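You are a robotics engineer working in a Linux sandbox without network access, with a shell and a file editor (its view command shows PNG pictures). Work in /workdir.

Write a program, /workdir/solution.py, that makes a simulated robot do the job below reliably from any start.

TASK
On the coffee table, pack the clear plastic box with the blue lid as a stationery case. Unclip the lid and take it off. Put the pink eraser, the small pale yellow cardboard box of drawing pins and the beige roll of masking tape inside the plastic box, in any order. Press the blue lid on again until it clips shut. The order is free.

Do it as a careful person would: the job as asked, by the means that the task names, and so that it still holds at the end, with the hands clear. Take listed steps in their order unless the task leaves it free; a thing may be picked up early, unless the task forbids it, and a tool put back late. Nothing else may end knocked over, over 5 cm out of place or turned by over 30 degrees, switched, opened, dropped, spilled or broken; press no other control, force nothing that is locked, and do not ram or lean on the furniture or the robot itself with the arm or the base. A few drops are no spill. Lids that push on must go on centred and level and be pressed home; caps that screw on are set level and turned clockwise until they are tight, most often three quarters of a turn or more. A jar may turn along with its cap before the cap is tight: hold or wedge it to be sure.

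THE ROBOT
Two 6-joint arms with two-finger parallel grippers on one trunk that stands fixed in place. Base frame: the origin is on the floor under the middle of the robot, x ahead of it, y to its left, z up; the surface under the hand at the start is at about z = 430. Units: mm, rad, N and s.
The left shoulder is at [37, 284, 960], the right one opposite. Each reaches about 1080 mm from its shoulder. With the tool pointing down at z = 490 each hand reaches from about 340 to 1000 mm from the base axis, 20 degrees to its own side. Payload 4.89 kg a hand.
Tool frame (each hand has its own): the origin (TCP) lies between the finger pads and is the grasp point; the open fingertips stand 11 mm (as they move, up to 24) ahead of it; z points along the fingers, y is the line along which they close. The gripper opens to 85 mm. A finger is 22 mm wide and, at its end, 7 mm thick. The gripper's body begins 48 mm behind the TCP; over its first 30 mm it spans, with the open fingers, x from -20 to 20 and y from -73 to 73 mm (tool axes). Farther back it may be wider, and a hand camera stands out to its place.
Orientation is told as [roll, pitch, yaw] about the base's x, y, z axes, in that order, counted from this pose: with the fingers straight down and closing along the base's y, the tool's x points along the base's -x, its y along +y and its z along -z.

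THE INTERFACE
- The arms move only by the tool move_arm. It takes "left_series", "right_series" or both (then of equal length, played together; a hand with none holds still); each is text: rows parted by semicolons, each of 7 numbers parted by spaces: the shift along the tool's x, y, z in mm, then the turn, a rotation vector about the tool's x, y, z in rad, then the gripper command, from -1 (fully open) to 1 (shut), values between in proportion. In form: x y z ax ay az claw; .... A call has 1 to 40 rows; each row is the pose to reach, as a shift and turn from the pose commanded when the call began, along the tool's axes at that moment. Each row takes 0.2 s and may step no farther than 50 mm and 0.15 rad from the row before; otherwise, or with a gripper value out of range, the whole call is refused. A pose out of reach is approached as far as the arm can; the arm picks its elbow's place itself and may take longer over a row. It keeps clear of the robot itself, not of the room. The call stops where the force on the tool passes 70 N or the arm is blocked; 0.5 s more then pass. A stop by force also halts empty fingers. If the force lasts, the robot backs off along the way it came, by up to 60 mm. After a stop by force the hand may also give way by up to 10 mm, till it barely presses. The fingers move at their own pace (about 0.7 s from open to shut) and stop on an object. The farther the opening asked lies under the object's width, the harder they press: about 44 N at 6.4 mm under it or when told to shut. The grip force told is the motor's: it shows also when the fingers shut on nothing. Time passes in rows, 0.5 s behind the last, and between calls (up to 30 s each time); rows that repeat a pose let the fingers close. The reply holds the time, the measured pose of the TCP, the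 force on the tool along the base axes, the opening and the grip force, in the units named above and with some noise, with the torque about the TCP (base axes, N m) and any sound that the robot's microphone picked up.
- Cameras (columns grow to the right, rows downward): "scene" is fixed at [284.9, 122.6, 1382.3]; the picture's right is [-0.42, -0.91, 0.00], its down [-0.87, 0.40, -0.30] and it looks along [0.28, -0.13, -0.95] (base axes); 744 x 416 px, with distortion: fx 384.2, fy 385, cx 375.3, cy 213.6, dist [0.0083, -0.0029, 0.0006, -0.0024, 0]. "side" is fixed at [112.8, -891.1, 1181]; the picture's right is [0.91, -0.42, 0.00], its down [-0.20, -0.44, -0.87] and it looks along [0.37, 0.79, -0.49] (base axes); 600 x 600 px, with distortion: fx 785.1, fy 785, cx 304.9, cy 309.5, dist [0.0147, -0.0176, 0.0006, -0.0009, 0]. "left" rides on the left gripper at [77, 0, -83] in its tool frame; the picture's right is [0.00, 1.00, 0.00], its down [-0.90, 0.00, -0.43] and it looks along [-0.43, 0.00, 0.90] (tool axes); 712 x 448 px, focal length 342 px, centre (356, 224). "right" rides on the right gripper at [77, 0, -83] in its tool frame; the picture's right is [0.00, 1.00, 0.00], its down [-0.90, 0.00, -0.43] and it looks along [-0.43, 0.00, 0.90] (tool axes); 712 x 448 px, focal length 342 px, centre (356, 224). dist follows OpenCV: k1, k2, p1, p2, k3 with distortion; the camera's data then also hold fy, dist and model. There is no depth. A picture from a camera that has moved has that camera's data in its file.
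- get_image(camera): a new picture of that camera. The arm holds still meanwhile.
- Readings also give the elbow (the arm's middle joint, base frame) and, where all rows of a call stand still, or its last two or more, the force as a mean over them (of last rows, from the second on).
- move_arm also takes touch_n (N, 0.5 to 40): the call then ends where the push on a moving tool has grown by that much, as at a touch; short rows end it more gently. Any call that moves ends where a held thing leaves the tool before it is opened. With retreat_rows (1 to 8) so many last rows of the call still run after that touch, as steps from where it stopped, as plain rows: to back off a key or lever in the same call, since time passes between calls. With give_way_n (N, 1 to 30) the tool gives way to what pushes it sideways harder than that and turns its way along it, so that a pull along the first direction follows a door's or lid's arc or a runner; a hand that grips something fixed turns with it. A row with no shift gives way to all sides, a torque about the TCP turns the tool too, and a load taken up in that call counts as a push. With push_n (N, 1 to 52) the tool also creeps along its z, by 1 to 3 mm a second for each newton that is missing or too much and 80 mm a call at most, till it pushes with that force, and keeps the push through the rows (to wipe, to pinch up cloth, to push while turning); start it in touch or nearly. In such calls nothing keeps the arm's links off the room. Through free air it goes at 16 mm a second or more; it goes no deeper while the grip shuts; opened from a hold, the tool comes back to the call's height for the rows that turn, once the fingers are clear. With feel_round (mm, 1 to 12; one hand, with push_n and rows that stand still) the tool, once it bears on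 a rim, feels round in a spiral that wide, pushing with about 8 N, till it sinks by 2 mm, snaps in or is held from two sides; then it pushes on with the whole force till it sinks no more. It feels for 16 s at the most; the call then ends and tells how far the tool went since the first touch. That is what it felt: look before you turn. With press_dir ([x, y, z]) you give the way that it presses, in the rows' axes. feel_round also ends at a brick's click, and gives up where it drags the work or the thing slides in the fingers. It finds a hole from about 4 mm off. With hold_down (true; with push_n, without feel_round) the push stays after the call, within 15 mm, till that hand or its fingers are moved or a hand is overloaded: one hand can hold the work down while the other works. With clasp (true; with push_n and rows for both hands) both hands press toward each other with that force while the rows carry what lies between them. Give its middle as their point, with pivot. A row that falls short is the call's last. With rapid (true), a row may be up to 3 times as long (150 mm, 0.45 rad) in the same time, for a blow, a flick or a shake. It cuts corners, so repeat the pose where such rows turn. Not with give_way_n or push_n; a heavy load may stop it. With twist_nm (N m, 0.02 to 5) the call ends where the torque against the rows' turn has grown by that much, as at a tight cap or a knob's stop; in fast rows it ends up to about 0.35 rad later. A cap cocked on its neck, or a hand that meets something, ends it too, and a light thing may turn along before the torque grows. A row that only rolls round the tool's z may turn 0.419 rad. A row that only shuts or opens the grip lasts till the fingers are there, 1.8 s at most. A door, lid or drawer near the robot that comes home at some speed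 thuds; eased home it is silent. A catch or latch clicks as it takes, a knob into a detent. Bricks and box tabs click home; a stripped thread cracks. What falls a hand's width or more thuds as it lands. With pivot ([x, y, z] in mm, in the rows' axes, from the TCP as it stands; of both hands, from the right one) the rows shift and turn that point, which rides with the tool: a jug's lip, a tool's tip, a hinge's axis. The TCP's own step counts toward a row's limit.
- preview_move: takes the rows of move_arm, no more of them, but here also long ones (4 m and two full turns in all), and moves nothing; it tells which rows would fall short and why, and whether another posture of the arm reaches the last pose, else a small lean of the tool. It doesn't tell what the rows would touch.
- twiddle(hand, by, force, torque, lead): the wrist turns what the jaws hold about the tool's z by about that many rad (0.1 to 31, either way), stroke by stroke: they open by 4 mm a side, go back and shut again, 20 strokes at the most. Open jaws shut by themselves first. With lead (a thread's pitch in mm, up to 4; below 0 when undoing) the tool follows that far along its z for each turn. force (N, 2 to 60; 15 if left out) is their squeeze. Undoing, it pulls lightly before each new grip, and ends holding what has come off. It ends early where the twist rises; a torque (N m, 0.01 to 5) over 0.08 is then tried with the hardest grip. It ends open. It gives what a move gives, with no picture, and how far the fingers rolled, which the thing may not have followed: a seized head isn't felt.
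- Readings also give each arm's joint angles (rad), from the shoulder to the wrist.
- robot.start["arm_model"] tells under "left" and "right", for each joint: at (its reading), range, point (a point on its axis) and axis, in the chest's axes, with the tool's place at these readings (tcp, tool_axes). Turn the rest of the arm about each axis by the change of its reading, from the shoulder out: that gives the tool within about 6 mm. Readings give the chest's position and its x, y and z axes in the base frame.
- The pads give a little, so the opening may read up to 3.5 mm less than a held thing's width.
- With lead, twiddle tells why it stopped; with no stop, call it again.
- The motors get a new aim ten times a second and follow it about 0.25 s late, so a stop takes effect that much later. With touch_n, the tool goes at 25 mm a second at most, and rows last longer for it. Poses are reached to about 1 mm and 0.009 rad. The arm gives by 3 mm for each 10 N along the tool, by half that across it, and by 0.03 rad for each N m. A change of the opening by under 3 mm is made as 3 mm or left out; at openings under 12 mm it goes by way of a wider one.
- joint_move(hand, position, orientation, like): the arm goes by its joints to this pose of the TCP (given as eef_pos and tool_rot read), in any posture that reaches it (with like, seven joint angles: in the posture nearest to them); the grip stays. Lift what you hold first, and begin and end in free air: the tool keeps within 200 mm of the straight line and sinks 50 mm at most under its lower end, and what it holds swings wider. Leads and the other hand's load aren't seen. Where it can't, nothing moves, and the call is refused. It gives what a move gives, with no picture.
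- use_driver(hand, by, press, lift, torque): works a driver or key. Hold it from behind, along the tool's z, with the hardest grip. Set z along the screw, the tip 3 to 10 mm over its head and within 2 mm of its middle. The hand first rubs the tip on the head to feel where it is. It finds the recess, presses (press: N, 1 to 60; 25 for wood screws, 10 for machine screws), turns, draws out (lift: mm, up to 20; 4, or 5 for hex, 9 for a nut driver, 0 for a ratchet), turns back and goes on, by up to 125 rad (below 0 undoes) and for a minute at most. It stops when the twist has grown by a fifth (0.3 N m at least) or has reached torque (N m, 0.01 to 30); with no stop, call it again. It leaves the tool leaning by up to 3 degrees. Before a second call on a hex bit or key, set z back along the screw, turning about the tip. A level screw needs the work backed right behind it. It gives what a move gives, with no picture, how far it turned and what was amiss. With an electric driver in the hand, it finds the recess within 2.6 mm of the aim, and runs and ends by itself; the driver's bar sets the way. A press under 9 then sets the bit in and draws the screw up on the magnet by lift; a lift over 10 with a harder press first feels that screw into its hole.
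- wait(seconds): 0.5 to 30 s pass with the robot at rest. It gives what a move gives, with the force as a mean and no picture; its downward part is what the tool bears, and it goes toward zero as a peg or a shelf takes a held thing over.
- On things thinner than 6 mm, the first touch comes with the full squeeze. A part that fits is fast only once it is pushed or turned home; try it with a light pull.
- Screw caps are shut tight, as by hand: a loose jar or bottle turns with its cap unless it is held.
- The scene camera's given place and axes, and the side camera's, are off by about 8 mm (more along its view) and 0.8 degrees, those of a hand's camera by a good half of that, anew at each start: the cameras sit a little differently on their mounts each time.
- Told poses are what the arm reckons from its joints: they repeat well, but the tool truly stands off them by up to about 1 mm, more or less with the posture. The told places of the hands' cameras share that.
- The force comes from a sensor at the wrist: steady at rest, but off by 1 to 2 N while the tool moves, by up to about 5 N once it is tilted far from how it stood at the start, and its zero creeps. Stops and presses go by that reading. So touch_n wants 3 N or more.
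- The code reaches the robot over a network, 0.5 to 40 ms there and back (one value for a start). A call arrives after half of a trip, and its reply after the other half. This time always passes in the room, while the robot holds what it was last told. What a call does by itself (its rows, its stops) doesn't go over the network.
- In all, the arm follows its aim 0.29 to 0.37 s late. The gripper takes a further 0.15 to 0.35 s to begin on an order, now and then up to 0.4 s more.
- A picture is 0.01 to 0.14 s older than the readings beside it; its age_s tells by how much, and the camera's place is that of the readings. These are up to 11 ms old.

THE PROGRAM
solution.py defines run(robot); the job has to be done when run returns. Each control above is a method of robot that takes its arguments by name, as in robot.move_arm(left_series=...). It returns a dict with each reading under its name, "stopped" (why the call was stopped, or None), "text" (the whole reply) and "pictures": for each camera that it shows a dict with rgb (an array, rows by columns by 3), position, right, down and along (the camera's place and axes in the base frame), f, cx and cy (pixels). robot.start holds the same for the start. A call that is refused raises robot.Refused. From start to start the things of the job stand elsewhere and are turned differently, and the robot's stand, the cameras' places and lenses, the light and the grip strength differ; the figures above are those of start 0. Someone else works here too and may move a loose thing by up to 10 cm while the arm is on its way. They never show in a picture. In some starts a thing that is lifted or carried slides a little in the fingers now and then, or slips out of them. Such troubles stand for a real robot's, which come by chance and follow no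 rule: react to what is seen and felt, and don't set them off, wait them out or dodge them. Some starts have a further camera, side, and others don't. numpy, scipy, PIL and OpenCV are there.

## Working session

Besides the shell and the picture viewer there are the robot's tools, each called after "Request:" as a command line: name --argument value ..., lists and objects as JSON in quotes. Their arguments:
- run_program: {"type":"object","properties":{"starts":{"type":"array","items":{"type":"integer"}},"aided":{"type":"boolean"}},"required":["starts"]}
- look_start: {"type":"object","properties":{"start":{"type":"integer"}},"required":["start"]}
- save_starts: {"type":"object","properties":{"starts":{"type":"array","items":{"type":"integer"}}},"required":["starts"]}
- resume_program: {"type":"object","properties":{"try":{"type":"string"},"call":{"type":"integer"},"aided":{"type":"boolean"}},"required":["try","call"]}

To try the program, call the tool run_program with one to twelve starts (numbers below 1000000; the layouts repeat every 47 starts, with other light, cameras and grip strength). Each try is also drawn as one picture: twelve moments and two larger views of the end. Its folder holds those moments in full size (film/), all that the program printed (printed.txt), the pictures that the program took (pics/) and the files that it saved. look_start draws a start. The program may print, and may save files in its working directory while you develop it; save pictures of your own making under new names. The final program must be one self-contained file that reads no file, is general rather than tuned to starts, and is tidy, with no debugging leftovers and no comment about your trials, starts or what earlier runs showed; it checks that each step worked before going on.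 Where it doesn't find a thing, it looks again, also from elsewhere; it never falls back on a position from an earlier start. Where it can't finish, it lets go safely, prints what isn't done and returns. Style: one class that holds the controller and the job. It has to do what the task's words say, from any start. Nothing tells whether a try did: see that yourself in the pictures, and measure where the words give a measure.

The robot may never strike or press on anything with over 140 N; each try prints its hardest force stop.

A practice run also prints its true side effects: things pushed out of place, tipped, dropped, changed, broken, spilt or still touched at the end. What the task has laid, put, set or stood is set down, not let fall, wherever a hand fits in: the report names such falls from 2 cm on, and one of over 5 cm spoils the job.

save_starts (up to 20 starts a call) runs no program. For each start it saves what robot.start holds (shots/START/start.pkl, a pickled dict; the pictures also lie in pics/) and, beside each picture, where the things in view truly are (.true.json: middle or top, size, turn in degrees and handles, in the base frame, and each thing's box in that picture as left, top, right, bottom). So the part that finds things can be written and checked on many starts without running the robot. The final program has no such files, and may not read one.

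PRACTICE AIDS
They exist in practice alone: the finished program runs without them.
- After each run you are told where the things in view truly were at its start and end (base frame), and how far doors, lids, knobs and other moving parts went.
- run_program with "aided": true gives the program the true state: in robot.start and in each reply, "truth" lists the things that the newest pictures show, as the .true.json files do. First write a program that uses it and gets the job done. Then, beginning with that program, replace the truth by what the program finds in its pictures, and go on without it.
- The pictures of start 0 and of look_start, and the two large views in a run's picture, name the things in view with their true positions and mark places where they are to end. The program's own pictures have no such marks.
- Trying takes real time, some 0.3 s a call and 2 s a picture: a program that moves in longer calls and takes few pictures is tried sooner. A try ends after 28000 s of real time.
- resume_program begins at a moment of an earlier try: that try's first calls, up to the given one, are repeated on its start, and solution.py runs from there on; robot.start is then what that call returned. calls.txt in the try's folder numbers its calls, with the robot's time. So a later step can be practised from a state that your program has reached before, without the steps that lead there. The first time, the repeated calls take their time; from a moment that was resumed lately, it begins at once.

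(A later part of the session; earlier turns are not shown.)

```bash
cd /workdir && cat src/e_look* src/f_plan*
```

```text
    # ------------------------------------------------------------------ looking

    def viewpoints(self, hand, target, distance, leans=(0.0, 0.2, 0.4)):
        """Tool poses all round the target that show it in the free part of the hand's picture."""
        sight = np.array([77.0, 0.0, -83.0]) + distance * np.array([-np.sin(0.22), 0.0, np.cos(0.22)])
        poses = []
        for yaw in np.radians(np.arange(0, 360, 30)):
            for lean in leans:
                pose = self.downward(target, yaw) @ self.pose(turn=(0, -lean, 0)) @ self.pose(-sight)
                if self.arm_room(hand, pose) > 30 and abs(self.roll(hand, pose)) < 2.8:
                    poses.append(pose)
                    break
        return poses

    def view_from(self, hand, pose):
        self.take_turn(hand)
        self.travel(hand, pose, OPEN)
        return self.shoot(hand)

    def look_at(self, target, distance, hands=HANDS):
        """The picture of the target by the hand that gets there most easily, in a list; empty out of reach."""
        options = [(self.apart(self.aim[hand], pose)[0] + 900 * (1 + pose[2, 2]) ** 0.5
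                    + 40 * abs(self.roll(hand, pose) - self.roll(hand, self.aim[hand])), hand, pose)
                   for hand in hands for pose in self.viewpoints(hand, target, distance)]
        return [self.view_from(*min(options, key=lambda option: option[0])[1:])] if options else []

    def look_round(self, hand, poses):
        """Pictures from the three of the poses that differ most."""
        if len(poses) > 3:
            poses = max(itertools.combinations(poses, 3),
                        key=lambda three: min(self.apart(a, b)[1] for a, b in itertools.combinations(three, 2)))
        poses = sorted(poses, key=lambda pose: self.roll(hand, pose), reverse=bool(self.roll(hand, self.aim[hand]) > 0))
        return [self.view_from(hand, pose) for pose in poses]

    def put(self, name, place):
        """Notes where a thing is, heading as before; the box and its clipped lid go together."""
        heading = self.place[name][:3, 0] if name in self.place else np.array([1.0, 1.0, 0.0])
        if self.is_round(name):
            place = self.flat(*place[:3, 3], np.arctan2(heading[1], heading[0]))
        elif place[:3, 0] @ heading < 0:
            place = place @ self.flat(0, 0, 0, np.pi)
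        self.place[name] = place
        self.lost.discard(name)
        if self.clipped and name in (BOX, LID):
            self.place[BOX] = self.flat(*place[:2, 3], BOX_TOP, self.yaw(place))
            self.place[LID] = self.raised(self.place[BOX], LID_OVER_BOX)
            self.lost -= {BOX, LID}

    def spot(self, name, views, near=None, any_way_up=False):
        """Looks for the thing in the pictures and notes its place."""
        found = [(score + 0.08 * (look is LOOKS[name][0]), place, look)
                 for look in (LOOKS[name] if any_way_up else [self.look[name]])
                 for view in views for score, place in self.sightings(view, name, look, near)]
        if found:
            _, place, self.look[name] = max(found, key=lambda entry: entry[0])
            self.put(name, place)
        return bool(found)

    def confirm(self, hand, name):
        """Looks till two pictures agree on the thing's place; fails where that is not as expected."""
        expected = self.place[name]
        for _ in range(5):
            before = self.place[name]
            if not self.spot(name, [self.shoot(hand)], before[:3, 3]):
                self.lost.add(name)
                raise StepFailed(f"the {name} is no longer where it was")
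            if self.apart(before, self.place[name])[0] < 3.0:
                break
        distance, angle = self.apart(expected, self.place[name])
        if distance > 15.0 or angle > 0.2:
            raise StepFailed(f"the {name} has moved")

    def inspect(self, name):
        """Takes a close look at the thing from above, and searches for it where it is not there."""
        if name not in self.lost:
            position = self.place[name][:3, 3]
            if self.spot(name, self.look_at(position, 230.0), position):
                return
        if not self.search(name):
            raise StepFailed(f"the {name} is nowhere to be seen")

    def lookouts(self, name):
        """Where to look for a thing: where it was last, where the scene camera suggests, and all round."""
        if name in self.place:
            yield np.append(self.place[name][:2, 3], TABLE)
        for hand in HANDS:
            self.park(hand)
        scene = self.shoot("scene")
        for look in LOOKS[name]:
            for guess in self.guesses(scene, name, look, MAP_MIDDLE + UP * look.size[2], 600.0)[:2]:
                yield guess[:3, 3]
        centre = np.append(self.place[BOX][:2, 3], TABLE) if BOX in self.place else MAP_MIDDLE
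        yield from sorted(self.grid(centre, 400.0, 200.0).reshape(-1, 3), key=lambda point: np.linalg.norm(point - centre))

    def search(self, name):
        """Looks for a thing that may lie anywhere and any way up; a second, closer look has to agree."""
        self.lost.add(name)
        for target in self.lookouts(name):
            views = self.look_at(target, 330.0)
            if name == LID and not self.clipped:
                if any(self.examine_lid(guess) for view in views
                       for guess in self.guesses(view, LID, self.look[LID], target + UP * 45.0, 200.0)[:1]):
                    return True
            elif self.spot(name, views, any_way_up=True):
                self.lost.add(name)
                position = self.place[name][:3, 3]
                if self.spot(name, self.look_at(position, 210.0), position, any_way_up=True):
                    return True
        return False

    def examine_lid(self, rough):
        """Finds how the loose lid lies, maybe tilted or upside down, in pictures from three sides."""
        rings = {hand: self.viewpoints(hand, rough[:3, 3], 240.0, (0.25, 0.0)) for hand in HANDS}
        hand = max(HANDS, key=lambda hand: len(rings[hand]))
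        views, look = self.look_round(hand, rings[hand]), self.look[LID]
        if not views:
            return False
        fits = []
        for flip, tilt in itertools.product((0, 180), LID_TILTS):
            guess = rough @ self.pose(turn=np.radians(tilt)) @ self.pose(turn=np.radians((flip, 0, 0)))
            fits.append(self.fit(views, LID, look, guess @ self.pose(UP * 8.0), TUMBLING, 0.15))
        fits = [self.fit(views, LID, look, place, TUMBLING, 0.15) for _, place in fits]
        score, place = max(fits, key=lambda entry: entry[0])
        if score > LIKELY:
            self.put(LID, place)
        return score > LIKELY

    def check_lid_in_hand(self, hand, view):
        """Corrects the grasp where the picture shows that the lid has slid in the fingers."""
        tool = self.tool(hand)
        expected = tool @ np.linalg.inv(self.grasp[hand])
        tips = self.backed(tool, -self.fingertip(RIM_WIDTH))
        score, place = self.fit([view], LID, self.look[LID], expected, IN_PINCH, 0.55, tips)
        distance, angle = self.apart(expected, place)
        if score > LIKELY and (distance > 2.5 or angle > 0.035):
            self.grasp[hand] = np.linalg.inv(place) @ tool

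    def calibrate_cameras(self):
        """Has both hands look at the shut box from near and far; returns their pictures."""
        self.inspect(LID)
        lid, views = self.place[LID], []
        for hand in sorted(HANDS, key=lambda hand: self.apart(self.aim[hand], lid)[0]):
            views += self.look_round(hand, self.viewpoints(hand, lid[:3, 3], 165.0))
            along = 90.0 if hand == "left" else -90.0
            for target in self.apply(lid, [(along, 140.0, -60.0), (-along, -140.0, -60.0)]):
                views += self.look_at(target, 330.0, [hand])
        self.calibrate(views)
        self.calibrated = all(sum(view["camera"] == hand for view in views) > 3 for hand in HANDS)
        return views

    def survey(self):
        """Finds the tray, the table and the things, and how the hand cameras sit."""
        first = [self.shoot(camera) for camera in CAMERAS]
        self.find_tray(first)
        for name in (LID, *SMALL_THINGS):
            self.spot(name, first[:1])
        for hand in HANDS:
            self.park(hand)
        if self.tray is None:
            self.find_tray(first + [self.shoot(camera) for camera in CAMERAS])
        views = self.calibrate_cameras()
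        self.find_tray(views)
        self.find_table(first[:1] + views)
        for name in SMALL_THINGS:
            if name in self.lost or not self.spot(name, views, self.place[name][:3, 3]):
                self.inspect(name)

    # ------------------------------------------------------------------ grasps and free places

    def rim_grasp(self, along=0.0, side=1, yaw=0.0):
        """The pinch on one of the lid's raised long rims, in the lid's frame."""
        return self.downward((along, side * LID_RIM, self.fingertip(RIM_WIDTH) - LID_RECESS), yaw)

    def body_grasp(self):
        """The slanting grasp round the near end of the box, under the lid, in the box's frame."""
        tips = self.downward((-53.0, 0.0, 16.5 - SIZE[BOX][2])) @ self.pose(turn=(0, np.radians(52), 0))
        return self.backed(tips, self.fingertip(BOX_WAIST))

    def can_hold(self, box):
        pose = box @ self.body_grasp()
        return self.room_along("right", [pose, self.backed(pose, 80.0)]) > 15

    def reaches(self, hand, pose, lift=60.0):
        return self.room_along(hand, [pose, self.raised(pose, lift)]) > 15

    def lid_grasps(self):
        """Pinches that reach the lid where it lies and on the box, by the length of the way between."""
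        seat, found = self.raised(self.place[BOX], LID_OVER_BOX), []
        for hand, yaw, side, flip in itertools.product(HANDS, (0.0, np.pi), (1, -1), (0.0, np.pi)):
            grasp, lid = self.rim_grasp(0.0, side, yaw), self.place[LID] @ self.flat(0, 0, 0, flip)
            aside = self.raised(seat, 30.0) @ self.pose((0, -LOOK_PAST * side, 0))
            pose = lid @ grasp
            if (all(self.reaches(hand, stop, 40.0) for stop in (self.backed(pose, 110.0), pose, seat @ grasp, aside @ grasp))
                    and min(self.gripper_room(self.backed(pose, back), PINCH_OPENING, [LID]) for back in (0, 30)) > 2):
                way = self.apart(lid, aside)[0] + 50 * abs(self.roll(hand, pose) - self.roll(hand, seat @ grasp))
                found.append((way, hand, grasp, lid))
        return sorted(found, key=lambda entry: entry[0])

    def hands_reaching_in(self, box):
        return sum(bool(self.ways_in(hand, PINS, self.downward((0, 0, 8)), box)) for hand in HANDS)

    def box_grade(self, box):
        """0 where the box cannot be worked on, else how many hands reach into it."""
        lid = self.raised(box, LID_OVER_BOX)
        pinched = all(self.reaches("left", lid @ self.rim_grasp(along)) for along in (-25, 20))
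        return self.hands_reaching_in(box) if pinched and self.can_hold(box) else 0

    def in_box(self, place):
        return np.all(np.abs(self.apply(np.linalg.inv(self.place[BOX]), place[:3, 3])[:2]) < (75.0, 40.0))

    def in_the_way(self, place):
        """The small things that the box would meet or crowd when slid to the place."""
        way = np.vstack([self.apply(pose, self.outline(BOX)) for pose in self.straight(self.place[BOX], place, 20.0)])
        end = self.apply(place, self.outline(BOX))
        return [name for name in SMALL_THINGS if name not in (*self.packed, *self.lost)
                and min(self.distance(name, self.place[name], way), self.distance(name, self.place[name], end) - 14) < 6]

    def work_place(self):
        """The nearest place for the box where the hands can work on it."""
        penalty = (1000.0, 20.0, 0.0)
        box = self.place[BOX]
        best = penalty[self.box_grade(box)], box
        shifts = itertools.product(range(-195, 61, 15), range(-120, 121, 15), np.radians([0, -10, 10, -20, 20]))
        for cost, dx, dy, turn in sorted((np.hypot(dx, dy) + 120 * abs(turn), dx, dy, turn) for dx, dy, turn in shifts):
            if cost >= best[0]:
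                break
            place = self.pose((dx, dy, 0)) @ box @ self.flat(0, 0, 0, turn)
            footprint = self.apply(place, self.outline(BOX, 8.0))
            fixed = self.room_for(footprint, (*SMALL_THINGS, BOX, *([LID] if self.clipped else [])))
            if fixed > 10 and self.edge_room(footprint) > 15 and self.slider(place):
                cost += penalty[self.box_grade(place)] + 60 * len(self.in_the_way(place))
                best = min(best, (cost, place), key=lambda entry: entry[0])
        if best[0] >= penalty[0]:
            raise StepFailed("the box stands where the hands cannot work on it")
        return best[1]

    def slider(self, place):
        """The hand that can slide the box to the place, or None."""
        ends = self.place[BOX], place
        if all(self.can_hold(box) for box in ends):
            return "right"
        if self.clipped and all(self.reaches("left", self.raised(box, LID_OVER_BOX) @ self.rim_grasp()) for box in ends):
            return "left"
        return None

    def slot(self, name):
        """Where the thing is set down, lengthwise across the box, in the box's frame."""
        _, width, height = self.look[name].size
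        along, lean = SLOT[name]
        foot = self.pose((along, 0, BOX_FLOOR - BOX_TOP + width / 2 * abs(np.sin(lean))), (0, lean, 0))
        return foot @ self.flat(0, 0, height, np.pi / 2)

    def ways_in(self, hand, name, grasp, box):
        """The grasp, turned so that the fingers close along the box, as far as the arm gets there."""
        square = np.pi / 2 - np.arctan2(grasp[1, 1], grasp[0, 1])
        turned = [self.flat(0, 0, 0, square + half) @ grasp for half in (0, np.pi)]
        slots = [box @ self.pose((shift, 0, 0)) @ self.slot(name) for shift in (-10, 10)]
        return [way for way in turned if all(self.reaches(hand, slot @ way, 125.0) for slot in slots)]

    def grasps(self, name):
        """Ways to take a small thing, the best first: (hand, grasp, width, opening, fit for packing)."""
        length, width, height = self.look[name].size
        turns = [(turn, 0) for turn in range(0, 360, 30)] if self.is_round(name) else itertools.product(
            range(0, 360, 90), (0, 20, -20))
        found = []
        for (turn, skew), hand, lean in itertools.product(turns, HANDS, (0, 12, -12, 24, -24, 36, -36, 48, -48)):
            across = length if turn % 180 else width
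            tilt = np.radians(lean)
            middle = self.downward((0, 0, -height / 2), np.radians(turn + skew)) @ self.pose(turn=(0, tilt, 0))
            ahead = (height / 2 - TIP_HEIGHT[name] - 11.0 * abs(np.sin(tilt))) / np.cos(tilt)
            grasp = self.backed(middle, self.fingertip(across) - ahead)
            pose = self.place[name] @ grasp
            arm = self.room_along(hand, [pose, self.backed(pose, 110), self.raised(pose, 90)])
            if arm < 5:
                continue
            opening = across + 16.0 + 0.4 * abs(skew)
            room = min(self.gripper_room(self.backed(pose, back), opening, [name]) for back in (0, 15, 35))
            if room < -2:
                continue
            fit = (across == width and abs(lean) < 15 and not skew
                   and bool(self.ways_in(hand, name, grasp, self.place[BOX])))
            cost = (abs(lean) + 2 * abs(skew) + 30 * (not fit) + 8 * max(0, 8 - room) + 1.5 * max(0, 45 - arm)
                    + abs(self.roll(hand, pose)))
            found.append((cost, hand, grasp, across, opening - 2 * max(0.0, 1 - room), fit))
        return [entry[1:] for entry in sorted(found, key=lambda entry: entry[0])]

    def outline(self, name, margin=0.0):
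        """A grid of points over the thing's footprint, in its frame."""
        length, width, height = self.look[name].size
        xs, ys = (np.linspace(-side / 2 - margin, side / 2 + margin, int(side / 12) + 2) for side in (length, width))
        return np.array([(x, y, -height) for x in xs for y in ys])

    def free_places(self, name, yaws):
        """Places on the bare table with their costs; those near the box that have much room come first."""
        box, footprint, found = self.place[BOX], self.outline(name), []
        for u, v, yaw in itertools.product(range(-210, 211, 15), range(-240, 301, 15), yaws):
            place = box @ self.flat(u, v, TABLE + self.look[name].size[2] - BOX_TOP, yaw)
            points = self.apply(place, footprint)
            room = min([self.room_for(points, [name])] + [self.distance(LID, zone, points) for zone in self.blocked])
            edge = self.edge_room(points)
            if room > 10 and edge > 20:
                cramped = max(0.0, 50.0 - room) + 0.5 * max(0.0, 90.0 - edge)
                found.append((cramped + 0.15 * np.hypot(u, v - 30) + 8.0 * abs(yaw), place))
        return sorted(found, key=lambda entry: entry[0])

    def cost_of_taking(self, name):
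        """How awkward it is to take the thing from its place to the box."""
        if name == LID:
            return min([1000.0] + [0.1 * way for way, *_ in self.lid_grasps()])
        return min([1000.0] + [0.0 if fit else 200.0 for *_, fit in self.grasps(name)[:1]])

    def place_for_load(self, hand):
        """A free place where the hand can set down what it holds, and whence it can be taken to the box."""
        name, grasp, now = self.load[hand], self.grasp[hand], self.roll(hand, self.aim[hand])
        turns = np.radians(np.arange(0, 360, 30 if self.is_round(name) else 180))
        options = []
        for cost, place in self.free_places(name, [0.0] if self.is_round(name) else [0.0, np.pi / 2]):
            if len(options) > 40 or any(cost >= best for best, _ in options):
                break
            turned = [place @ self.flat(0, 0, 0, turn) for turn in turns]
            turned = [(8.0 * abs(self.roll(hand, pose @ grasp) - now), pose) for pose in turned
                      if self.reaches(hand, pose @ grasp, 130.0) and self.gripper_room(pose @ grasp, self.width[hand] + 20.0) > 4]
            if turned:
                effort, self.place[name] = min(turned, key=lambda entry: entry[0])
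                options.append((cost + effort + self.cost_of_taking(name), self.place[name]))
        if not options:
            raise StepFailed(f"there is no free place for the {name}")
        return min(options, key=lambda entry: entry[0])[1]
```

```bash
cd /workdir && cat src/g_job*
```

```text
    # ------------------------------------------------------------------ handling

    def close_in(self, hand, name, grasp, opening, distances=(110.0, 45.0)):
        """Nears a grasp in stages and looks at the thing at each; returns the grasp's pose."""
        self.take_turn(hand)
        for distance in distances:
            self.travel(hand, self.backed(self.place[name] @ grasp, distance), opening)
            self.confirm(hand, name)
        return self.place[name] @ grasp

    def grip(self, hand, name, grasp, width, opening):
        """Closes the fingers to the opening and checks that they hold something of that width."""
        before = self.opening[hand]
        self.set_jaws(hand, opening)
        self.load[hand], self.grasp[hand], self.width[hand] = name, grasp, width
        if not self.holds(hand):
            self.withdraw(hand, before if self.gap(hand) > 5.0 else opening)
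            raise StepFailed(f"the fingers missed the {name}")

    def holds(self, hand):
        return self.reading[hand + "_gripper_force"] > 4 and abs(self.gap(hand) - self.width[hand]) < 4.5

    def check_hold(self, hand):
        if not self.holds(hand):
            raise StepFailed(f"the {self.load[hand]} slipped out of the fingers")

    def withdraw(self, hand, opening, distance=70.0):
        self.set_jaws(hand, opening)
        self.load[hand] = None
        self.line(hand, self.backed(self.tool(hand), distance), step=15.0)

    def carry(self, hand, place):
        """Brings the held thing to above the place, no higher than it takes to clear what lies on the way."""
        grasp, footprint = self.grasp[hand], self.outline(self.load[hand])

        def lifted(pose):
            foot = self.apply(pose @ np.linalg.inv(grasp), footprint)
            room = self.beside(BOX, SIZE[BOX], self.apply(np.linalg.inv(self.place[BOX]), foot)).min()
            return self.raised(pose, np.interp(room, (15.0, 45.0), CARRY_HEIGHTS) - foot[:, 2].min())

        first = lifted(self.aim[hand])
        way = [lifted(pose) for pose in self.route(hand, first, lifted(place @ grasp), 18.0)]
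        arrived = self.line(hand, first, *way, step=22.0)
        self.check_hold(hand)
        if not arrived:
            raise StepFailed(f"the {hand} arm was stopped on its way")

    def set_down(self, hand, place):
        """Sets the held thing on the table."""
        name = self.load[hand]
        self.carry(hand, place)
        if name == LID:
            self.check_lid_in_hand(hand, self.shoot(hand))
            self.carry(hand, place)
        pose = place @ self.grasp[hand]
        early = (self.guarded(hand, self.raised(pose, 12.0), touch=5.0)
                 or self.guarded(hand, self.raised(pose, 1.0 if name == LID else -1.0), step=2.0) > 8.5)
        self.check_hold(hand)
        if early:
            self.blocked.append(place)
            raise StepFailed(f"something lies where the {name} was to be set down")
        self.put(name, place)
        self.withdraw(hand, self.width[hand] + 14.0)

    def pinch_lid(self, hand, grasp):
        """Feels for the lid's recess with one finger and pinches the rim.

        The fingertips come forward as they close; they must not rub on a loose lid, which would tip.
        """
        pose = self.close_in(hand, LID, grasp, PINCH_OPENING)
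        self.line(hand, self.backed(pose, 9.0), step=12.0)
        if not 0 < self.guarded(hand, self.backed(pose, -5.0), touch=3.0, step=1.5) < 8.0:
            raise StepFailed("the lid's recess is not where it was seen")
        growth = self.fingertip(RIM_WIDTH) - self.fingertip(PINCH_OPENING)
        self.line(hand, self.backed(self.tool(hand), growth + (-0.2 if self.clipped else 0.9)), step=2.0)
        self.grip(hand, LID, grasp, RIM_WIDTH, 0.0)

    def take_loose_lid(self):
        """Pinches the loose lid; returns the hand."""
        options = self.lid_grasps()
        if not options:
            raise StepFailed("no hand can take the lid")
        _, hand, grasp, self.place[LID] = options[0]
        self.pinch_lid(hand, grasp)
        return hand

    def hold_box(self):
        """Takes the box round its body with the right hand."""
        grasp = self.body_grasp()
        if not self.can_hold(self.place[BOX]):
            raise StepFailed("the right hand does not reach round the box")
        self.take_turn("right")
        self.travel("right", self.backed(self.place[BOX] @ grasp, 80.0), OPEN)
        self.confirm("right", LID if self.clipped else BOX)
        pose = self.place[BOX] @ grasp
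        self.line("right", self.backed(pose, 62.0), step=12.0)
        if self.guarded("right", pose, touch=6.0) > 6.0:
            raise StepFailed("the fingers met something on their way round the box")
        self.grip("right", BOX, grasp, BOX_WAIST, 0.0)

    def shift_box(self, place):
        """Slides the box to the place, after taking aside what lies in its way."""
        self.blocked = self.straight(self.place[BOX], place, 40.0)
        for name in self.in_the_way(place):
            hand, _ = self.pick(name)
            self.set_down(hand, self.place_for_load(hand))
        self.blocked = []
        hand = self.slider(place) or "left"
        if hand == "right":
            self.hold_box()
        else:
            self.pinch_lid("left", self.rim_grasp())
        box, start = self.place[BOX], self.aim[hand]
        goal = place @ np.linalg.inv(box) @ start
        self.line(hand, self.raised(start, 1.5), self.raised(goal, 1.5), goal, step=8.0)
        reached = self.tool(hand) @ np.linalg.inv(start) @ box
        self.put(BOX, self.flat(*reached[:2, 3], BOX_TOP, self.yaw(reached)))
        self.shifted = self.place[BOX] @ np.linalg.inv(box) @ self.shifted
        self.check_hold(hand)
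        self.withdraw(hand, self.width[hand] + 20.0, 80.0)

    def let_go(self):
        """Frees both hands after a step has failed: what they still carry is set down."""
        for hand in HANDS:
            name = self.load[hand]
            if name == BOX or (name == LID and self.clipped):
                self.withdraw(hand, self.width[hand] + 28.0, 90.0)
            elif name is not None and not self.holds(hand):
                self.place[name] = self.tool(hand) @ np.linalg.inv(self.grasp[hand])
                self.lost.add(name)
                self.withdraw(hand, self.width[hand] + 5.0)
            elif name is None and self.tool(hand)[2, 3] < TRAVEL_HEIGHT - 20:
                self.line(hand, self.backed(self.tool(hand), 80.0), step=15.0)
        for hand in HANDS:
            if self.load[hand] is not None:
                self.take_turn(hand)
                self.set_down(hand, self.place_for_load(hand))

    def persist(self, step, *arguments):
        """Runs a step, and runs it again as long as it fails."""
        for _ in range(TRIES):
            try:
                self.let_go()
                return step(*arguments)
            except (StepFailed, self.robot.Refused) as failure:
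                print(f"Trying again: {failure}.")
                reason = failure
        raise StepFailed(reason)

    # ------------------------------------------------------------------ the job

    def unclip(self):
        """Holds the box down and pulls the lid off; the lid stays in the left hand."""
        self.hold_box()
        self.pinch_lid("left", self.rim_grasp(-25.0))
        self.line("left", self.raised(self.aim["left"], 24.0), step=2.0, loaded=True)
        self.check_hold("left")
        if self.clipped:
            raise StepFailed("the lid did not come off")
        self.withdraw("right", OPEN, 120.0)
        self.park("right")

    def lid_lies_free(self):
        lid = self.place[LID]
        return lid[2, 2] > 0.99 and self.room_for(self.apply(lid, self.outline(LID)), [LID]) > 5

    def take_lid_off(self):
        for _ in range(4):
            self.inspect(LID)
            if self.clipped:
                place = self.work_place()
                if place is not self.place[BOX]:
                    self.shift_box(place)
                    if not self.calibrated:
                        self.calibrate_cameras()
                    self.inspect(LID)
                self.unclip()
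                hand = "left"
            elif self.lid_lies_free():
                return
            else:
                hand = self.take_loose_lid()
            self.set_down(hand, self.place_for_load(hand))
        raise StepFailed("the lid does not come to lie free on the table")

    def pick(self, name):
        """Takes a small thing; returns the hand and whether the thing can go into the box so."""
        options = self.grasps(name)
        if not options:
            raise StepFailed(f"no hand can take the {name}")
        hand, grasp, across, opening, fit = options[0]
        pose = self.close_in(hand, name, grasp, opening)
        self.line(hand, self.backed(pose, 32.0), step=12.0)
        if self.guarded(hand, pose) > 3.0:
            raise StepFailed(f"the fingers met something beside the {name}")
        skew = (np.arctan2(grasp[1, 1], grasp[0, 1]) + np.pi / 4) % (np.pi / 2) - np.pi / 4
        self.grip(hand, name, self.flat(0, 0, 0, -skew) @ grasp, across, across - SQUEEZE)
        return hand, fit

    def pack(self, name):
        for _ in range(4):
            if BOX in self.lost:
                self.inspect(BOX)
            if name in self.lost:
                last = self.place[name]
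                if not self.search(name):
                    self.place[name] = last
                    if not self.in_box(last):
                        raise StepFailed(f"the {name} is nowhere to be seen")
                    print(f"The {name} went into the box, but cannot be made out there.")
            if self.in_box(self.place[name]):
                self.packed.add(name)
                if self.packed == {TAPE} and self.is_round(TAPE):
                    self.push_to_end()
                return
            if not self.hands_reaching_in(self.place[BOX]):
                self.inspect(BOX)
                self.shift_box(self.work_place())
            hand, fit = self.pick(name)
            if fit:
                self.put_in(hand)
            else:
                self.set_down(hand, self.place_for_load(hand))
        raise StepFailed(f"the {name} cannot be held so that it goes into the box")

    def look_past_load(self, hand):
        """A picture with the held thing blanked."""
        name, view = self.load[hand], self.shoot(hand)
        if name == LID:
            self.check_lid_in_hand(hand, view)
        corners = np.vstack(self.shape(name, self.look[name]._replace(top_only=False)))
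        self.blank(view, self.apply(self.tool(hand) @ np.linalg.inv(self.grasp[hand]), corners), 6)
        return [view]

    def hover(self, hand, place):
        """Brings the held thing over a place in the box's frame, following the box if that has moved."""
        for _ in range(4):
            before = self.place[BOX]
            self.carry(hand, before @ place)
            if not self.spot(BOX, self.look_past_load(hand), before[:3, 3]):
                self.line(hand, self.raised(self.aim[hand] @ self.pose((50.0, 0, 0)), 100.0), step=20.0)
                if not self.spot(BOX, self.look_past_load(hand), before[:3, 3]):
                    self.lost.add(BOX)
                    raise StepFailed("the box is no longer where it was")
            if self.apart(before, self.place[BOX])[0] < 15:
                self.carry(hand, self.place[BOX] @ place)
                return
        raise StepFailed("the box does not stay in its place")

    def put_in(self, hand):
        """Sets the held thing on the box's floor."""
        name = self.load[hand]
        _, width, height = self.look[name].size
        slot, now = self.slot(name), self.roll(hand, self.aim[hand])
        ways = self.ways_in(hand, name, self.grasp[hand], self.place[BOX])
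        self.grasp[hand] = min(ways, key=lambda way: abs(self.roll(hand, self.place[BOX] @ slot @ way) - now))
        self.hover(hand, slot)
        pose = self.place[BOX] @ slot @ self.grasp[hand]
        self.line(hand, self.raised(pose, BOX_TOP + 8.0 - BOX_FLOOR), step=8.0)
        left_over = self.guarded(hand, self.raised(pose, -1.0), step=4.0)
        self.check_hold(hand)
        if left_over > SIZE[BOX][2] - 12.0 - height:
            raise StepFailed(f"the {name} does not go into the box")
        self.place[name] = self.place[BOX] @ slot
        self.withdraw(hand, width + 5.0, 80.0)
        views = [self.view_from(hand, self.raised(self.aim[hand], 50.0))]
        self.spot(BOX, views, self.place[BOX][:3, 3])
        if not self.spot(name, views, self.place[name][:3, 3]):
            self.lost.add(name)

    def push_to_end(self):
        """Slides the tape to the near end of the box with the shut fingers, to make room for the rest."""
        box, width = self.place[BOX], SIZE[TAPE][1]
        behind = (np.linalg.inv(box) @ self.place[TAPE])[0, 3] + width / 2 + 13.0
        stops = behind, width + 9.0 - BOX_END
        tips = BOX_FLOOR + 6.0 + self.fingertip(0) - BOX_TOP
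        ways = [(hand, [box @ self.downward((along, 0, tips), yaw) for along in stops])
                for hand in HANDS for yaw in (np.pi / 2, -np.pi / 2)]
        ways = [way for way in ways if all(self.reaches(way[0], pose, 90.0) for pose in way[1])]
        if not ways or not stops[1] + 8.0 < behind < 45.0:
            return
        hand, (start, end) = min(ways, key=lambda way: np.dot(self.apart(self.aim[way[0]], way[1][0]), (1, 50)))
        self.take_turn(hand)
        self.travel(hand, self.raised(start, 80.0), 0.0)
        self.set_jaws(hand, 0.0)
        self.line(hand, self.raised(start, 30.0), step=12.0)
        if self.guarded(hand, start) < 4.0:
            self.guarded(hand, end, step=4.0)
            self.line(hand, self.pose(4.0 * box[:3, 0]) @ self.aim[hand], step=4.0)
        self.line(hand, self.raised(self.aim[hand], 90.0), step=15.0)

    def lay_lid_on(self):
        """Hooks the lid over one end of the box, then over one side, and lets it down level."""
        hand = self.take_loose_lid()
        side = np.sign(self.grasp[hand][1, 3])
        self.hover(hand, self.flat(0, -LOOK_PAST * side, LID_OVER_BOX, 0))
        seat = self.raised(self.place[BOX], LID_OVER_BOX)
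        self.carry(hand, seat)

        def hinged(point, shift, turn):
            hinge = self.pose(np.add(point, shift), np.radians(turn)) @ self.pose(np.negative(point))
            return seat @ hinge @ self.grasp[hand]

        tab, skirt = (83.0, 0.0, -27.0), (0.0, 47.0 * side, -17.0)
        self.line(hand, hinged(tab, (4, 0, 28), (0, 6, 0)), step=8.0)
        if self.guarded(hand, hinged(tab, (4, 0, 14), (0, 6, 0)), step=2.0) > 2:
            raise StepFailed("the lid's tab does not pass the end of the box")
        self.line(hand, *(hinged(tab, (along, 0, 14), (0, 6, 0)) for along in (-5.5, -5.5, -4)), step=2.0)
        self.line(hand, hinged(skirt, (-4, 4.5 * side, 14), (-12 * side, 0, 0)), step=5.0)
        self.guarded(hand, hinged(skirt, (-4, 4.5 * side, 4), (-12 * side, 0, 0)), step=2.0)
        self.line(hand, hinged(skirt, (-4, -4 * side, 4), (-12 * side, 0, 0)), step=2.0)
        self.line(hand, hinged(skirt, (-4, -4 * side, 3), (0, 0, 0)), step=5.0)
        self.check_hold(hand)
        self.place[LID] = seat @ self.pose((-4, -4 * side, 0))
        self.withdraw(hand, PINCH_OPENING)

    def press_lid(self):
        """Presses the middle of the lid with the shut fingers, harder step by step, till it snaps."""
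        tips = (0, 0, self.fingertip(0) - LID_RECESS)
        hand, grasp = next((hand, self.downward(tips, yaw)) for hand in HANDS for yaw in (0.0, np.pi)
                           if self.reaches(hand, self.place[LID] @ self.downward(tips, yaw), 90.0))
        pose = self.close_in(hand, LID, grasp, 0.0, distances=(90.0,))
        self.line(hand, self.backed(pose, 20.0), step=15.0)
        self.guarded(hand, self.backed(pose, -5.0), touch=3.0, step=2.0)
        if abs(self.tool(hand)[2, 3] - tips[2] - BOX_TOP - LID_OVER_BOX - 1.0) < 4.0:
            for _ in range(12):
                if self.clipped or self.force(hand)[2] > MOST_PRESS:
                    break
                self.line(hand, self.backed(self.aim[hand], -2.0), step=1.0, loaded=True)
        self.line(hand, self.backed(self.aim[hand], 110.0), step=10.0)
        if not self.clipped:
            raise StepFailed("the lid does not clip")

    def shut_box(self):
        if BOX in self.lost:
            self.inspect(BOX)
        self.inspect(LID)
        if not self.clipped:
            self.lay_lid_on()
            self.lost.add(LID)
            self.examine_lid(self.raised(self.place[LID], -8.0))
            lid = self.place[LID]
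            if LID in self.lost or lid[2, 2] < np.cos(0.06) or abs(lid[2, 3] - BOX_TOP - LID_OVER_BOX) > 6.0:
                raise StepFailed("the lid does not sit level on the box")
            self.press_lid()

    def return_box(self):
        """Slides the box back if it was shifted far."""
        self.inspect(LID)
        home = np.linalg.inv(self.shifted) @ self.place[BOX]
        distance, angle = self.apart(home, self.place[BOX])
        if distance > 30.0 or angle > 0.3:
            way = [place for place in self.straight(self.place[BOX], home, 5.0) if self.slider(place)]
            if not way or self.apart(way[-1], home)[0] > 30.0:
                raise StepFailed("no hand reaches to slide the box back")
            self.shift_box(way[-1])

    def leave(self):
        """Puts down what a hand may still hold, right where it is, and takes both hands away."""
        for hand in HANDS:
            if self.load[hand] is not None:
                self.guarded(hand, self.raised(self.aim[hand], TABLE + 25.0 - self.aim[hand][2, 3]))
                self.withdraw(hand, self.width[hand] + 14.0)
        for hand in HANDS * 2:
            with contextlib.suppress(StepFailed):
                self.park(hand)

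    def run(self):
        steps = [("find the things", self.survey), ("take the lid off", self.take_lid_off),
                 *((f"pack the {name}", self.pack, name) for name in SMALL_THINGS),
                 ("clip the lid on", self.shut_box), ("put the box back", self.return_box)]
        try:
            while steps:
                self.persist(*steps[0][1:])
                steps.pop(0)
        except StepFailed as failure:
            print(f"Giving up: {failure}. Not done: {', '.join(step[0] for step in steps)}.")
            with contextlib.suppress(StepFailed):
                self.let_go()
        self.leave()
```

```bash
cd /workdir && cat dev/log.py dev/go.py lg.sh ed.py ds.py; cat dev/mock.py; ls runs | tail -30; cat dev/p2.py dev/v9.py
```

```text
class Dev(StationeryPacker):
    NAMES = {ERASER: "pink eraser", PINS: "drawing pin box", TAPE: "masking tape roll", BOX: "food box", LID: "lid"}

    def __init__(self, robot):
        self.truth, self.log, self.lines = {}, [], []
        super().__init__(robot)
        self.learn(robot.start)
        np.set_printoptions(precision=1, suppress=True, linewidth=200)

    def learn(self, reply):
        self.fresh = {t["name"]: t for t in reply.get("truth") or [] if "centre" in t}
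        self.truth.update(self.fresh)

    def say(self, *text):
        self.lines.append(" ".join(map(str, ("t%.0f" % self.reading["time"], *text))))

    def persist(self, step, *arguments):
        self.say("STEP", step.__name__, *arguments)
        return super().persist(step, *arguments)

    def let_go(self):
        import sys
        self.say("let go", self.load, sys._getframe(1).f_locals.get("reason", ""))
        super().let_go()

    def note(self, reply):
        super().note(reply)
        for line in reply["text"].splitlines():
            if line.startswith(("heard", "left hand out", "right hand out")) or (line.startswith("stopped") and "as was asked" not in line):
                self.say("  ", line[:150])

    def stack(self):
        import sys
        frames, f = [], sys._getframe(2)
        while f:
            frames.append(f.f_code.co_name + (":" + str(f.f_locals["name"]) if "name" in f.f_locals and f.f_code.co_name in ("confirm", "inspect", "search") else "")); f = f.f_back
        return frames[:8]

    def shoot(self, camera):
        self.note(self.robot.wait(seconds=0.5))
        reply = self.robot.get_image(camera=camera)
        self.learn(reply)
        picture = reply["pictures"][camera]
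        view = self.view_of(camera, picture)
        view["truth"], view["n"] = self.fresh, len(self.log)
        entry = dict({k: v for k, v in picture.items() if k != "rgb"}, png=cv2.imencode(".png", picture["rgb"])[1], stack=self.stack(), camera=camera, told=view["told"],
                     truth=self.fresh, place=dict(self.place), packed=list(self.packed), clipped=self.clipped, mount=dict(self.mount), time=self.reading["time"],
                     lost=set(self.lost), tray=self.tray, look={n: LOOKS[n].index(l) for n, l in self.look.items()})
        if camera in HANDS:
            entry.update(tool=self.tool(camera), gap=self.gap(camera), load=self.load[camera], grasp=self.grasp.get(camera))
        self.log.append(entry)
        return view

    def true_pose(self, name, table=None):
        t = (self.truth if table is None else table).get(self.NAMES[name])
        return t and self.flat(*t["centre"][:2], t["foot_top_z"][1], np.radians(t["yaw"]))

    def error(self, name, table):
        t = self.true_pose(name, table)
        if t is None:
            return ""
        d = np.linalg.inv(t) @ self.place[name]
        return "err %s y%.0f%s" % (d[:3, 3], 0 if name == TAPE else (np.degrees(self.yaw(d)) + 90) % 180 - 90, " TILT %d" % table[self.NAMES[name]]["tilt"] if table[self.NAMES[name]]["tilt"] > 2 else "")

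    def sightings(self, view, name, look, near):
        for score, place in super().sightings(view, name, look, near):
            self.scores.append(round(float(score), 2))
            yield score, place

    def spot(self, name, views, near=None, any_way_up=False):
        self.scores = []
        ok = super().spot(name, views, near, any_way_up)
        self.say("  spot", name, "v%s" % (views[-1]["n"] if views else "-"), self.stack()[0], sorted(self.scores)[::-1][:3], *((self.place[name][:3, 3], "look%d" % LOOKS[name].index(self.look[name]), self.error(name, views[-1]["truth"])) if ok else ("MISSED",)))
        return ok

    def calibrate(self, views):
        try:
            super().calibrate(views)
        finally:
            self.say("calibrated", [v["camera"][0] for v in views], *(np.append(m[:3], m[3:] * 1000) for m in self.mount.values()), self.error(LID, views[-1]["truth"]))

    def examine_lid(self, rough):
        ok = super().examine_lid(rough)
        lid = self.place[LID]
        self.say("examined", ok, "v%d" % (len(self.log) - 1), lid[:3, 3], "tilt %.1f" % np.degrees(np.arccos(np.clip(lid[2, 2], -1, 1))), self.fresh.get("lid", ""))
        return ok

    def check_lid_in_hand(self, hand, view):
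        before = self.grasp[hand]
        super().check_lid_in_hand(hand, view)
        t = self.fresh.get("lid", {})
        self.say("lid in hand v%d" % view["n"], "changed by %.1f %.3f" % self.apart(np.linalg.inv(before), np.linalg.inv(self.grasp[hand])), (self.tool(hand) @ np.linalg.inv(self.grasp[hand]))[:3, 3], t.get("centre"), t.get("foot_top_z"), t.get("tilt"))

    def grip(self, hand, name, grasp, width, opening):
        super().grip(hand, name, grasp, width, opening)
        self.say("grip", hand, name, "gap", self.gap(hand), self.reading[hand + "_gripper_force"])

    def guarded(self, hand, goal, touch=4.0, step=5.0):
        left = super().guarded(hand, goal, touch, step)
        if left:
            self.say("  touch in", self.stack()[0], hand, "left %.1f" % left, self.tool(hand)[:3, 3])
        return left

    def set_down(self, hand, place):
        self.say("set down", self.load[hand], (np.linalg.inv(self.place[BOX]) @ place)[:2, 3])
        super().set_down(hand, place)

    def shift_box(self, place):
        self.say("shift box by", place[:2, 3] - self.place[BOX][:2, 3])
        super().shift_box(place)

    def save(self):
        import pickle
        open("log.txt", "w").write("\n".join(self.lines) + "\n")
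        pickle.dump(self.log, open("views.pkl", "wb"))
        if self.table is not None:
            pickle.dump((self.table, self.tray), open("table.pkl", "wb"))


def run(robot):
    job = Dev(robot)
    try:
        job.run()
        job.say("end")
    finally:
        job.save()
#!/bin/bash
# compact log: ./lg.sh run_dir [from_time] [to_time]
awk -v a=${2:-0} -v b=${3:-99999} '{t=substr($1,2)+0; if(t>=a&&t<=b) print}' /workdir/runs/$1/log.txt | grep -v "let go {'left': None, 'right': None} $" | sed -E "s/box of pins/pins/g; s/masking tape/tape/g; s/ look0//; s/ +/ /g; s/\[ /[/g; s/'name': 'lid', //; s/'size': [^]]*\], //; s/; the commanded pose.*//; s/(confirm|inspect|search):[a-z]+/\1/" | cut -c1-170
def sub(p,a,b,cnt=1):
    s=open(p).read(); assert a in s,(p,a); open(p,'w').write(s.replace(a,b))
def between(p,a,b,new):
    s=open(p).read(); i=s.index(a); j=s.index(b,i) if b else len(s); open(p,'w').write(s[:i]+new+s[j:])
H,G,M,S,L,P,J=('src/'+n+'.py' for n in 'a_head b_geom c_move d_see e_look f_plan g_job'.split())
"""Dataset of logged views."""
import glob, pickle, numpy as np, cv2
NAMES = {"eraser": "pink eraser", "box of pins": "drawing pin box", "masking tape": "masking tape roll", "box": "food box", "lid": "lid"}
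def runs(pat="02[1-9]"):
    return sorted(glob.glob(f"/workdir/runs/{pat}_start*/views.pkl"))
def load(path):
    vs = pickle.load(open(path, "rb"))
    for i, v in enumerate(vs):
        v["id"] = path.split("/")[-2] + ":%d" % i
    return vs
def rgb(v):
    if "rgb" not in v: v["rgb"] = cv2.imdecode(v["png"], 1)
    return v["rgb"]
def get(id):
    r, i = id.split(":"); v = load(f"/workdir/runs/{r}/views.pkl")[int(i)]; rgb(v); return v
def sheet(ims, cols, path="v/m.png", labels=None, scale=1.0):
    ims = [cv2.resize(im, None, fx=scale, fy=scale, interpolation=cv2.INTER_AREA if scale < 1 else cv2.INTER_NEAREST) for im in ims]
    h = max(i.shape[0] for i in ims); w = max(i.shape[1] for i in ims)
    out = np.zeros((h * ((len(ims) + cols - 1) // cols), w * cols, 3), np.uint8)
    for k, im in enumerate(ims):
        if im.ndim == 2: im = np.dstack([im] * 3)
        im = np.ascontiguousarray(im)
        if labels: cv2.putText(im, labels[k], (2, 11), 0, 0.38, (0, 0, 0), 3); cv2.putText(im, labels[k], (2, 11), 0, 0.38, (255, 255, 0), 1)
        out[k // cols * h:k // cols * h + im.shape[0], k % cols * w:k % cols * w + im.shape[1]] = im
    cv2.imwrite(path, out[..., ::-1])
"""A crude stand-in for the robot, to smoke-test the program offline."""
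exec(open('/workdir/dev/off.py').read())
K=StationeryPacker
def rgb_of(c):
    g=np.exp(c[0]/2+WOOD[0]); b=g*np.exp(c[1]+WOOD[1]); v=np.array([1,g,b]); return tuple(float(x) for x in v/v.max()*200-8)
class Mock:
    class Refused(Exception): pass
    def __init__(s,n,events=()):
        s.start=start(n); s.j=j=job(n); s.tool={h:j.tool(h) for h in HANDS}; s.gap={h:85.0 for h in HANDS}; s.held={h:None for h in HANDS}
        s.p=dict(j.place); s.look=dict(j.look); s.table=j.place[BOX].copy(); s.t=0; s.clipped=True; s.events=list(events); s.rows=0
    def reply(s,stopped=None,text=""):
        r=dict(time=s.t,stopped=stopped,text=text)
        for h in HANDS:
            T=s.tool[h]@np.diag([-1.,1,-1,1])
            r.update({h+"_eef_pos":T[:3,3].copy(),h+"_tool_rot":Rotation.from_matrix(T[:3,:3]).as_euler("xyz"),h+"_finger_gap":s.gap[h],h+"_gripper_force":20. if s.held[h] else 0.,h+"_wrist_force":np.zeros(3)})
        return r
    def wait(s,seconds): s.t+=seconds; return s.reply()
    def foot(s,n): return K.apply(s.p[n],np.vstack(s.j.shape(n,s.look[n]._replace(top_only=False))))[:,2].min()
    def over(s,n,p): return K.beside(n,SIZE[n],K.apply(np.linalg.inv(s.p[n]),p))<0
    def settle(s,n):
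        p=s.p[n]; z=TABLE+s.look[n].size[2]
        if n!=BOX and s.over(BOX,p[:3,3]): z+=41.5 if n==LID else 4
        if n==LID and p[2,2]<0.2: s.p[n]=K.flat(*p[:2,3],z,K.yaw(p)) if p[2,2]>-0.9 else K.flat(*p[:2,3],TABLE,K.yaw(p))@K.pose(turn=(np.pi,0,0)); return
        s.p[n]=s.p[BOX]@K.pose((0,0,8.3)) if n==LID and z>490 and K.apart(p,s.p[BOX])[0]<20 else K.flat(*p[:2,3],z,K.yaw(p))
    def move_arm(s,touch_n=None,**kw):
        (key,series),=kw.items(); h=key[:-7]; origin=s.tool[h]; rows=[np.array(r.split(),float) for r in series.split(";")]; text=""; assert len(rows)<=40
        for r in rows:
            T=origin@K.pose(r[:3],r[3:6]); d,a=K.apart(s.tool[h],T); assert d<=50 and a<=0.15,(d,a); s.t+=0.2
            old=s.tool[h]; s.tool[h]=T; want=(1-r[6])/2*85; tips=K.apply(T,(0,0,K.fingertip(s.gap[h])))
            if s.held[h]:
                n,rel,w=s.held[h]
                if want>w+1: s.held[h]=None; s.gap[h]=want; s.settle(n); continue
                s.p[n]=T@rel
                if n==LID and s.clipped and s.held[OTHER[h]] and s.p[LID][2,3]>505: s.clipped=False; text="heard: pop"
                if s.clipped and n in (BOX,LID) and not s.held[OTHER[h]]: s.p[BOX if n==LID else LID]=K.raised(s.p[n],-7 if n==LID else 7)
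                for e in s.events:
                    if e(s,n,h): s.events.remove(e); s.held[h]=None; s.gap[h]=want; return s.reply("left the tool")
                if touch_n and T[2,3]<old[2,3] and s.foot(n)<(BOX_FLOOR if n in SMALL_THINGS and s.over(BOX,T[:3,3]) else TABLE): return s.reply("touch")
            else:
                if want<s.gap[h]-1:
                    for n in (*SMALL_THINGS,LID,BOX):
                        q=K.apply(np.linalg.inv(s.p[n]),tips); y=s.p[n][:3,:3].T@T[:3,1]; size=s.look[n].size
                        if n==LID: w=12. if abs(abs(q[1])-LID_RIM)<8 and abs(q[0])<60 and -8<q[2]<0 else 3. if abs(abs(q[0])-84)<5 and abs(q[1])<20 and -27<q[2]<-8 else 0
                        elif n==BOX: w=78. if s.over(BOX,tips) and q[2]<-30 and s.gap[h]>80 else 0
                        else: w=size[int(abs(y[1])>0.7)] if np.hypot(*q[:2])<9 and -size[2]<q[2]<0 else 0
                        if want<w<s.gap[h]: s.held[h]=(n,np.linalg.inv(T)@s.p[n],w); want=w; break
                s.gap[h]=want
                q=K.apply(np.linalg.inv(s.p[LID]),tips)
                if s.over(LID,tips) and -15<q[2]<-4 and T[2,3]<old[2,3] and not s.held[h] and s.p[LID][2,2]>0:
                    if touch_n: s.tool[h]=K.backed(T,-4-q[2]); return s.reply("touch")
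                    if q[2]<-9 and not s.clipped and s.p[LID][2,3]>495: s.clipped=True; text="heard: snap"; s.p[LID]=K.raised(s.p[BOX],7)
        return s.reply(text=text)
    def get_image(s,camera):
        pic=dict(s.start["pictures"][camera]); pic.pop("dist",None)
        if camera in HANDS:
            T=s.tool[camera]; a=np.arctan2(0.43,0.9)
            pic.update(position=K.apply(T,(77,0,-83)),right=T[:3,1],down=T[:3,:3]@(-np.cos(a),0,-np.sin(a)),along=T[:3,:3]@(-np.sin(a),0,np.cos(a)))
        im=np.zeros_like(pic["rgb"]); im[:]=rgb_of((0.7,0.6)); view=dict(s.j.view_of("x",dict(pic,rgb=im)))
        def fill(points,c): cv2.fillConvexPoly(im,np.int32(cv2.convexHull(np.float32(np.clip(s.j.project(view,points),-1e5,1e5)))*8),rgb_of(c),16,3)
        cam=np.linalg.inv(view["told"])
        for u in range(-230,270,50):
            for v in range(-800,350,50):
                P=K.apply(s.table,[(u+i,v+k,-61) for i in(-1,51) for k in(-1,51)])
                if K.apply(cam,P)[:,2].min()>20: fill(P,(0,0))
        P=K.apply(s.table,K.ring(332,332,166,-41)+(48,-420,0))
        if K.apply(cam,P)[:,2].min()>20: fill(P,(0.75,0.7))
        for n in sorted(s.p,key=lambda n:-1 if n==BOX else s.p[n][2,3]+(30 if n==LID else 0)):
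            look=s.look[n]; P=K.apply(s.p[n],np.vstack(s.j.shape(n,look._replace(top_only=False))))
            if K.apply(cam,P)[:,2].min()<10: continue
            if n==LID:
                for part in s.j.shape(n,look)[:1]: fill(K.apply(s.p[n],part),BLUE)
                for x in (-1,1): fill(K.apply(s.p[n],[(x*a,y,z) for a in(83,85) for y in(-26,26) for z in(-10,-27)]),BLUE)
                continue
            fill(P,(0.3,-0.4) if look.top_only else look.colour); fill(K.apply(s.p[n],np.vstack(s.j.shape(n,look))),look.colour)
            if n==TAPE and look.top_only: fill(K.apply(s.p[n],K.ring(25,25,12.5,0)),(0,0))
        r=s.reply(); r["pictures"]={camera:dict(pic,rgb=im)}
        r["truth"]=[dict(name=Dev.NAMES[n],centre=p[:3,3].round(1).tolist(),foot_top_z=[0,p[2,3]],yaw=np.degrees(K.yaw(p)),tilt=round(np.degrees(np.arccos(np.clip(p[2,2],-1,1))))) for n,p in s.p.items()]
        return r
def drop(name,rel=None,look=0,skip=0):
    """Slips the thing once it is up in the air; rel is its resting pose in the box's frame."""
    state={"skip":skip,"last":None}
    def event(s,n,h):
        if n!=name or s.foot(n)<465 or (n==LID and (s.clipped or bool(skip)!=any(s.over(BOX,s.p[m][:3,3]) for m in SMALL_THINGS) or s.over(BOX,s.p[n][:3,3]))): return False
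        s.look[n]=LOOKS[n][look]
        if rel is None: s.settle(n)
        else: s.p[n]=s.p[BOX]@rel
        return True
    return event
def play(n,events=(),show=False):
    m=Mock(n,events); j=Dev(m)
    try: j.run()
    finally:
        if show: print("\n".join(j.lines))
    print(n,"t%.0f"%m.t,"pictures",len(j.log),"clipped",m.clipped,{k:K.apply(np.linalg.inv(m.p[BOX]),m.p[k][:3,3]).round() for k in SMALL_THINGS},"box moved %.0f"%K.apart(m.p[BOX],m.table)[0],flush=True)
    return m,j
if __name__=="__main__":
    for a in sys.argv[1:]: play(int(a.rstrip("v")),show=a.endswith("v"))
021_start5
021_start8
021_start9
022_start1
022_start2
022_start30
022_start33
022_start36
022_start37
022_start41
022_start50
022_start76
022_start9
023_start0
023_start1
023_start12
023_start33
023_start36
023_start37
023_start46
023_start7
023_start9
024_start0
024_start46
024_start7
024_start9
025_start0
025_start46
025_start7
025_start9
exec(open('/workdir/dev/off.py').read())
import collections
def lean_pose(j,side,tilt,u=0):
    t=np.radians(tilt); box=j.place[BOX]
    # lid rests on the rim at v=45*side and with its low skirt edge on the table
    v=45+61/np.tan(t)
    low=box@j.pose((u,side*v,-61),(-side*t,0,0))
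    return low@j.pose((0,-side*49,16.5))
res=collections.Counter()
for s in range(0,47):
    j=job(s); j.put(BOX,j.work_place()); j.clipped=False; j.packed=set(SMALL_THINGS); row=[]
    for side in (1,-1):
        for tilt in (40,50,65):
            lid=j.place[LID]=lean_pose(j,side,tilt); best={}
            for hand,yaw,rim,lean,back in itertools.product(HANDS,(0,np.pi),(1,-1),(0,-20,20),(110,45)):
                tips=j.downward((0,rim*LID_RIM,-LID_RECESS),yaw)@j.pose(turn=(0,np.radians(lean),0))
                pose=lid@j.backed(tips,24)
                room=j.room_along(hand,[pose,j.backed(pose,back),j.raised(pose,70),j.raised(j.backed(pose,back),40)])
                if min(j.gripper_room(j.backed(pose,b),PINCH_OPENING,[LID]) for b in(0,30))>2 and rim==-side:
                    k=(lean!=0,back); best[k]=max(best.get(k,-999),room)
            for k in ((False,110),(False,45),(True,45)): res[side,tilt,k]+=best.get(k,-999)>10
for side in (1,-1):
    for tilt in (40,50,65): print(side,tilt,[int(res[side,tilt,k]) for k in ((False,110),(False,45),(True,45))])
exec(open('/workdir/dev/vt.py').read())
j=Off(); R=collections.defaultdict(list)
for run in ds.runs("02[235]"):
    al=ds.load(run)
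    if run.split("/")[-2] not in MOUNTS and "025" not in run: continue
    for v in al:
        if v["camera"] not in HANDS or v["clipped"] or v["load"]: continue
        b,p,l=j.true(v,BOX),j.true(v,PINS),j.true(v,LID)
        if b is None or (l is not None and l[2,3]>470): continue
        view=j.use(v); j.place[BOX]=b
        if np.linalg.norm(view["told"][:2,3]-b[:2,3])>130: continue
        inside=p is not None and j.in_box(p)
        grey=cv2.GaussianBlur(np.float32(v["rgb"]).mean(2),(0,0),0.7)+8
        view["tint"]=np.dstack([view["tint"],grey/cv2.morphologyEx(grey,cv2.MORPH_CLOSE,np.ones((9,9)))])
        P=j.grid((0,0,-37),70,1.0)[35:-35]
        t=j.sample(view,j.project(view,j.apply(b,P)))
        ink=((t[...,2]<0.62)&(j.unlikeness(t[...,:2],WHITE)<1.2)).sum(); yel=(j.unlikeness(t[...,:2],YELLOW)<0.8).sum()
        R[bool(inside)].append((int(ink),int(yel),v["id"],int(view["told"][2,3]-TABLE)))
        v.pop("rgb")
print(len(R[True]),sorted(R[True])[:10]); print(len(R[False]),sorted(R[False])[::-1][:6]); print(sorted(R[False],key=lambda e:-e[1])[:6]); print(sorted(R[True],key=lambda e:-e[1])[:4])
```

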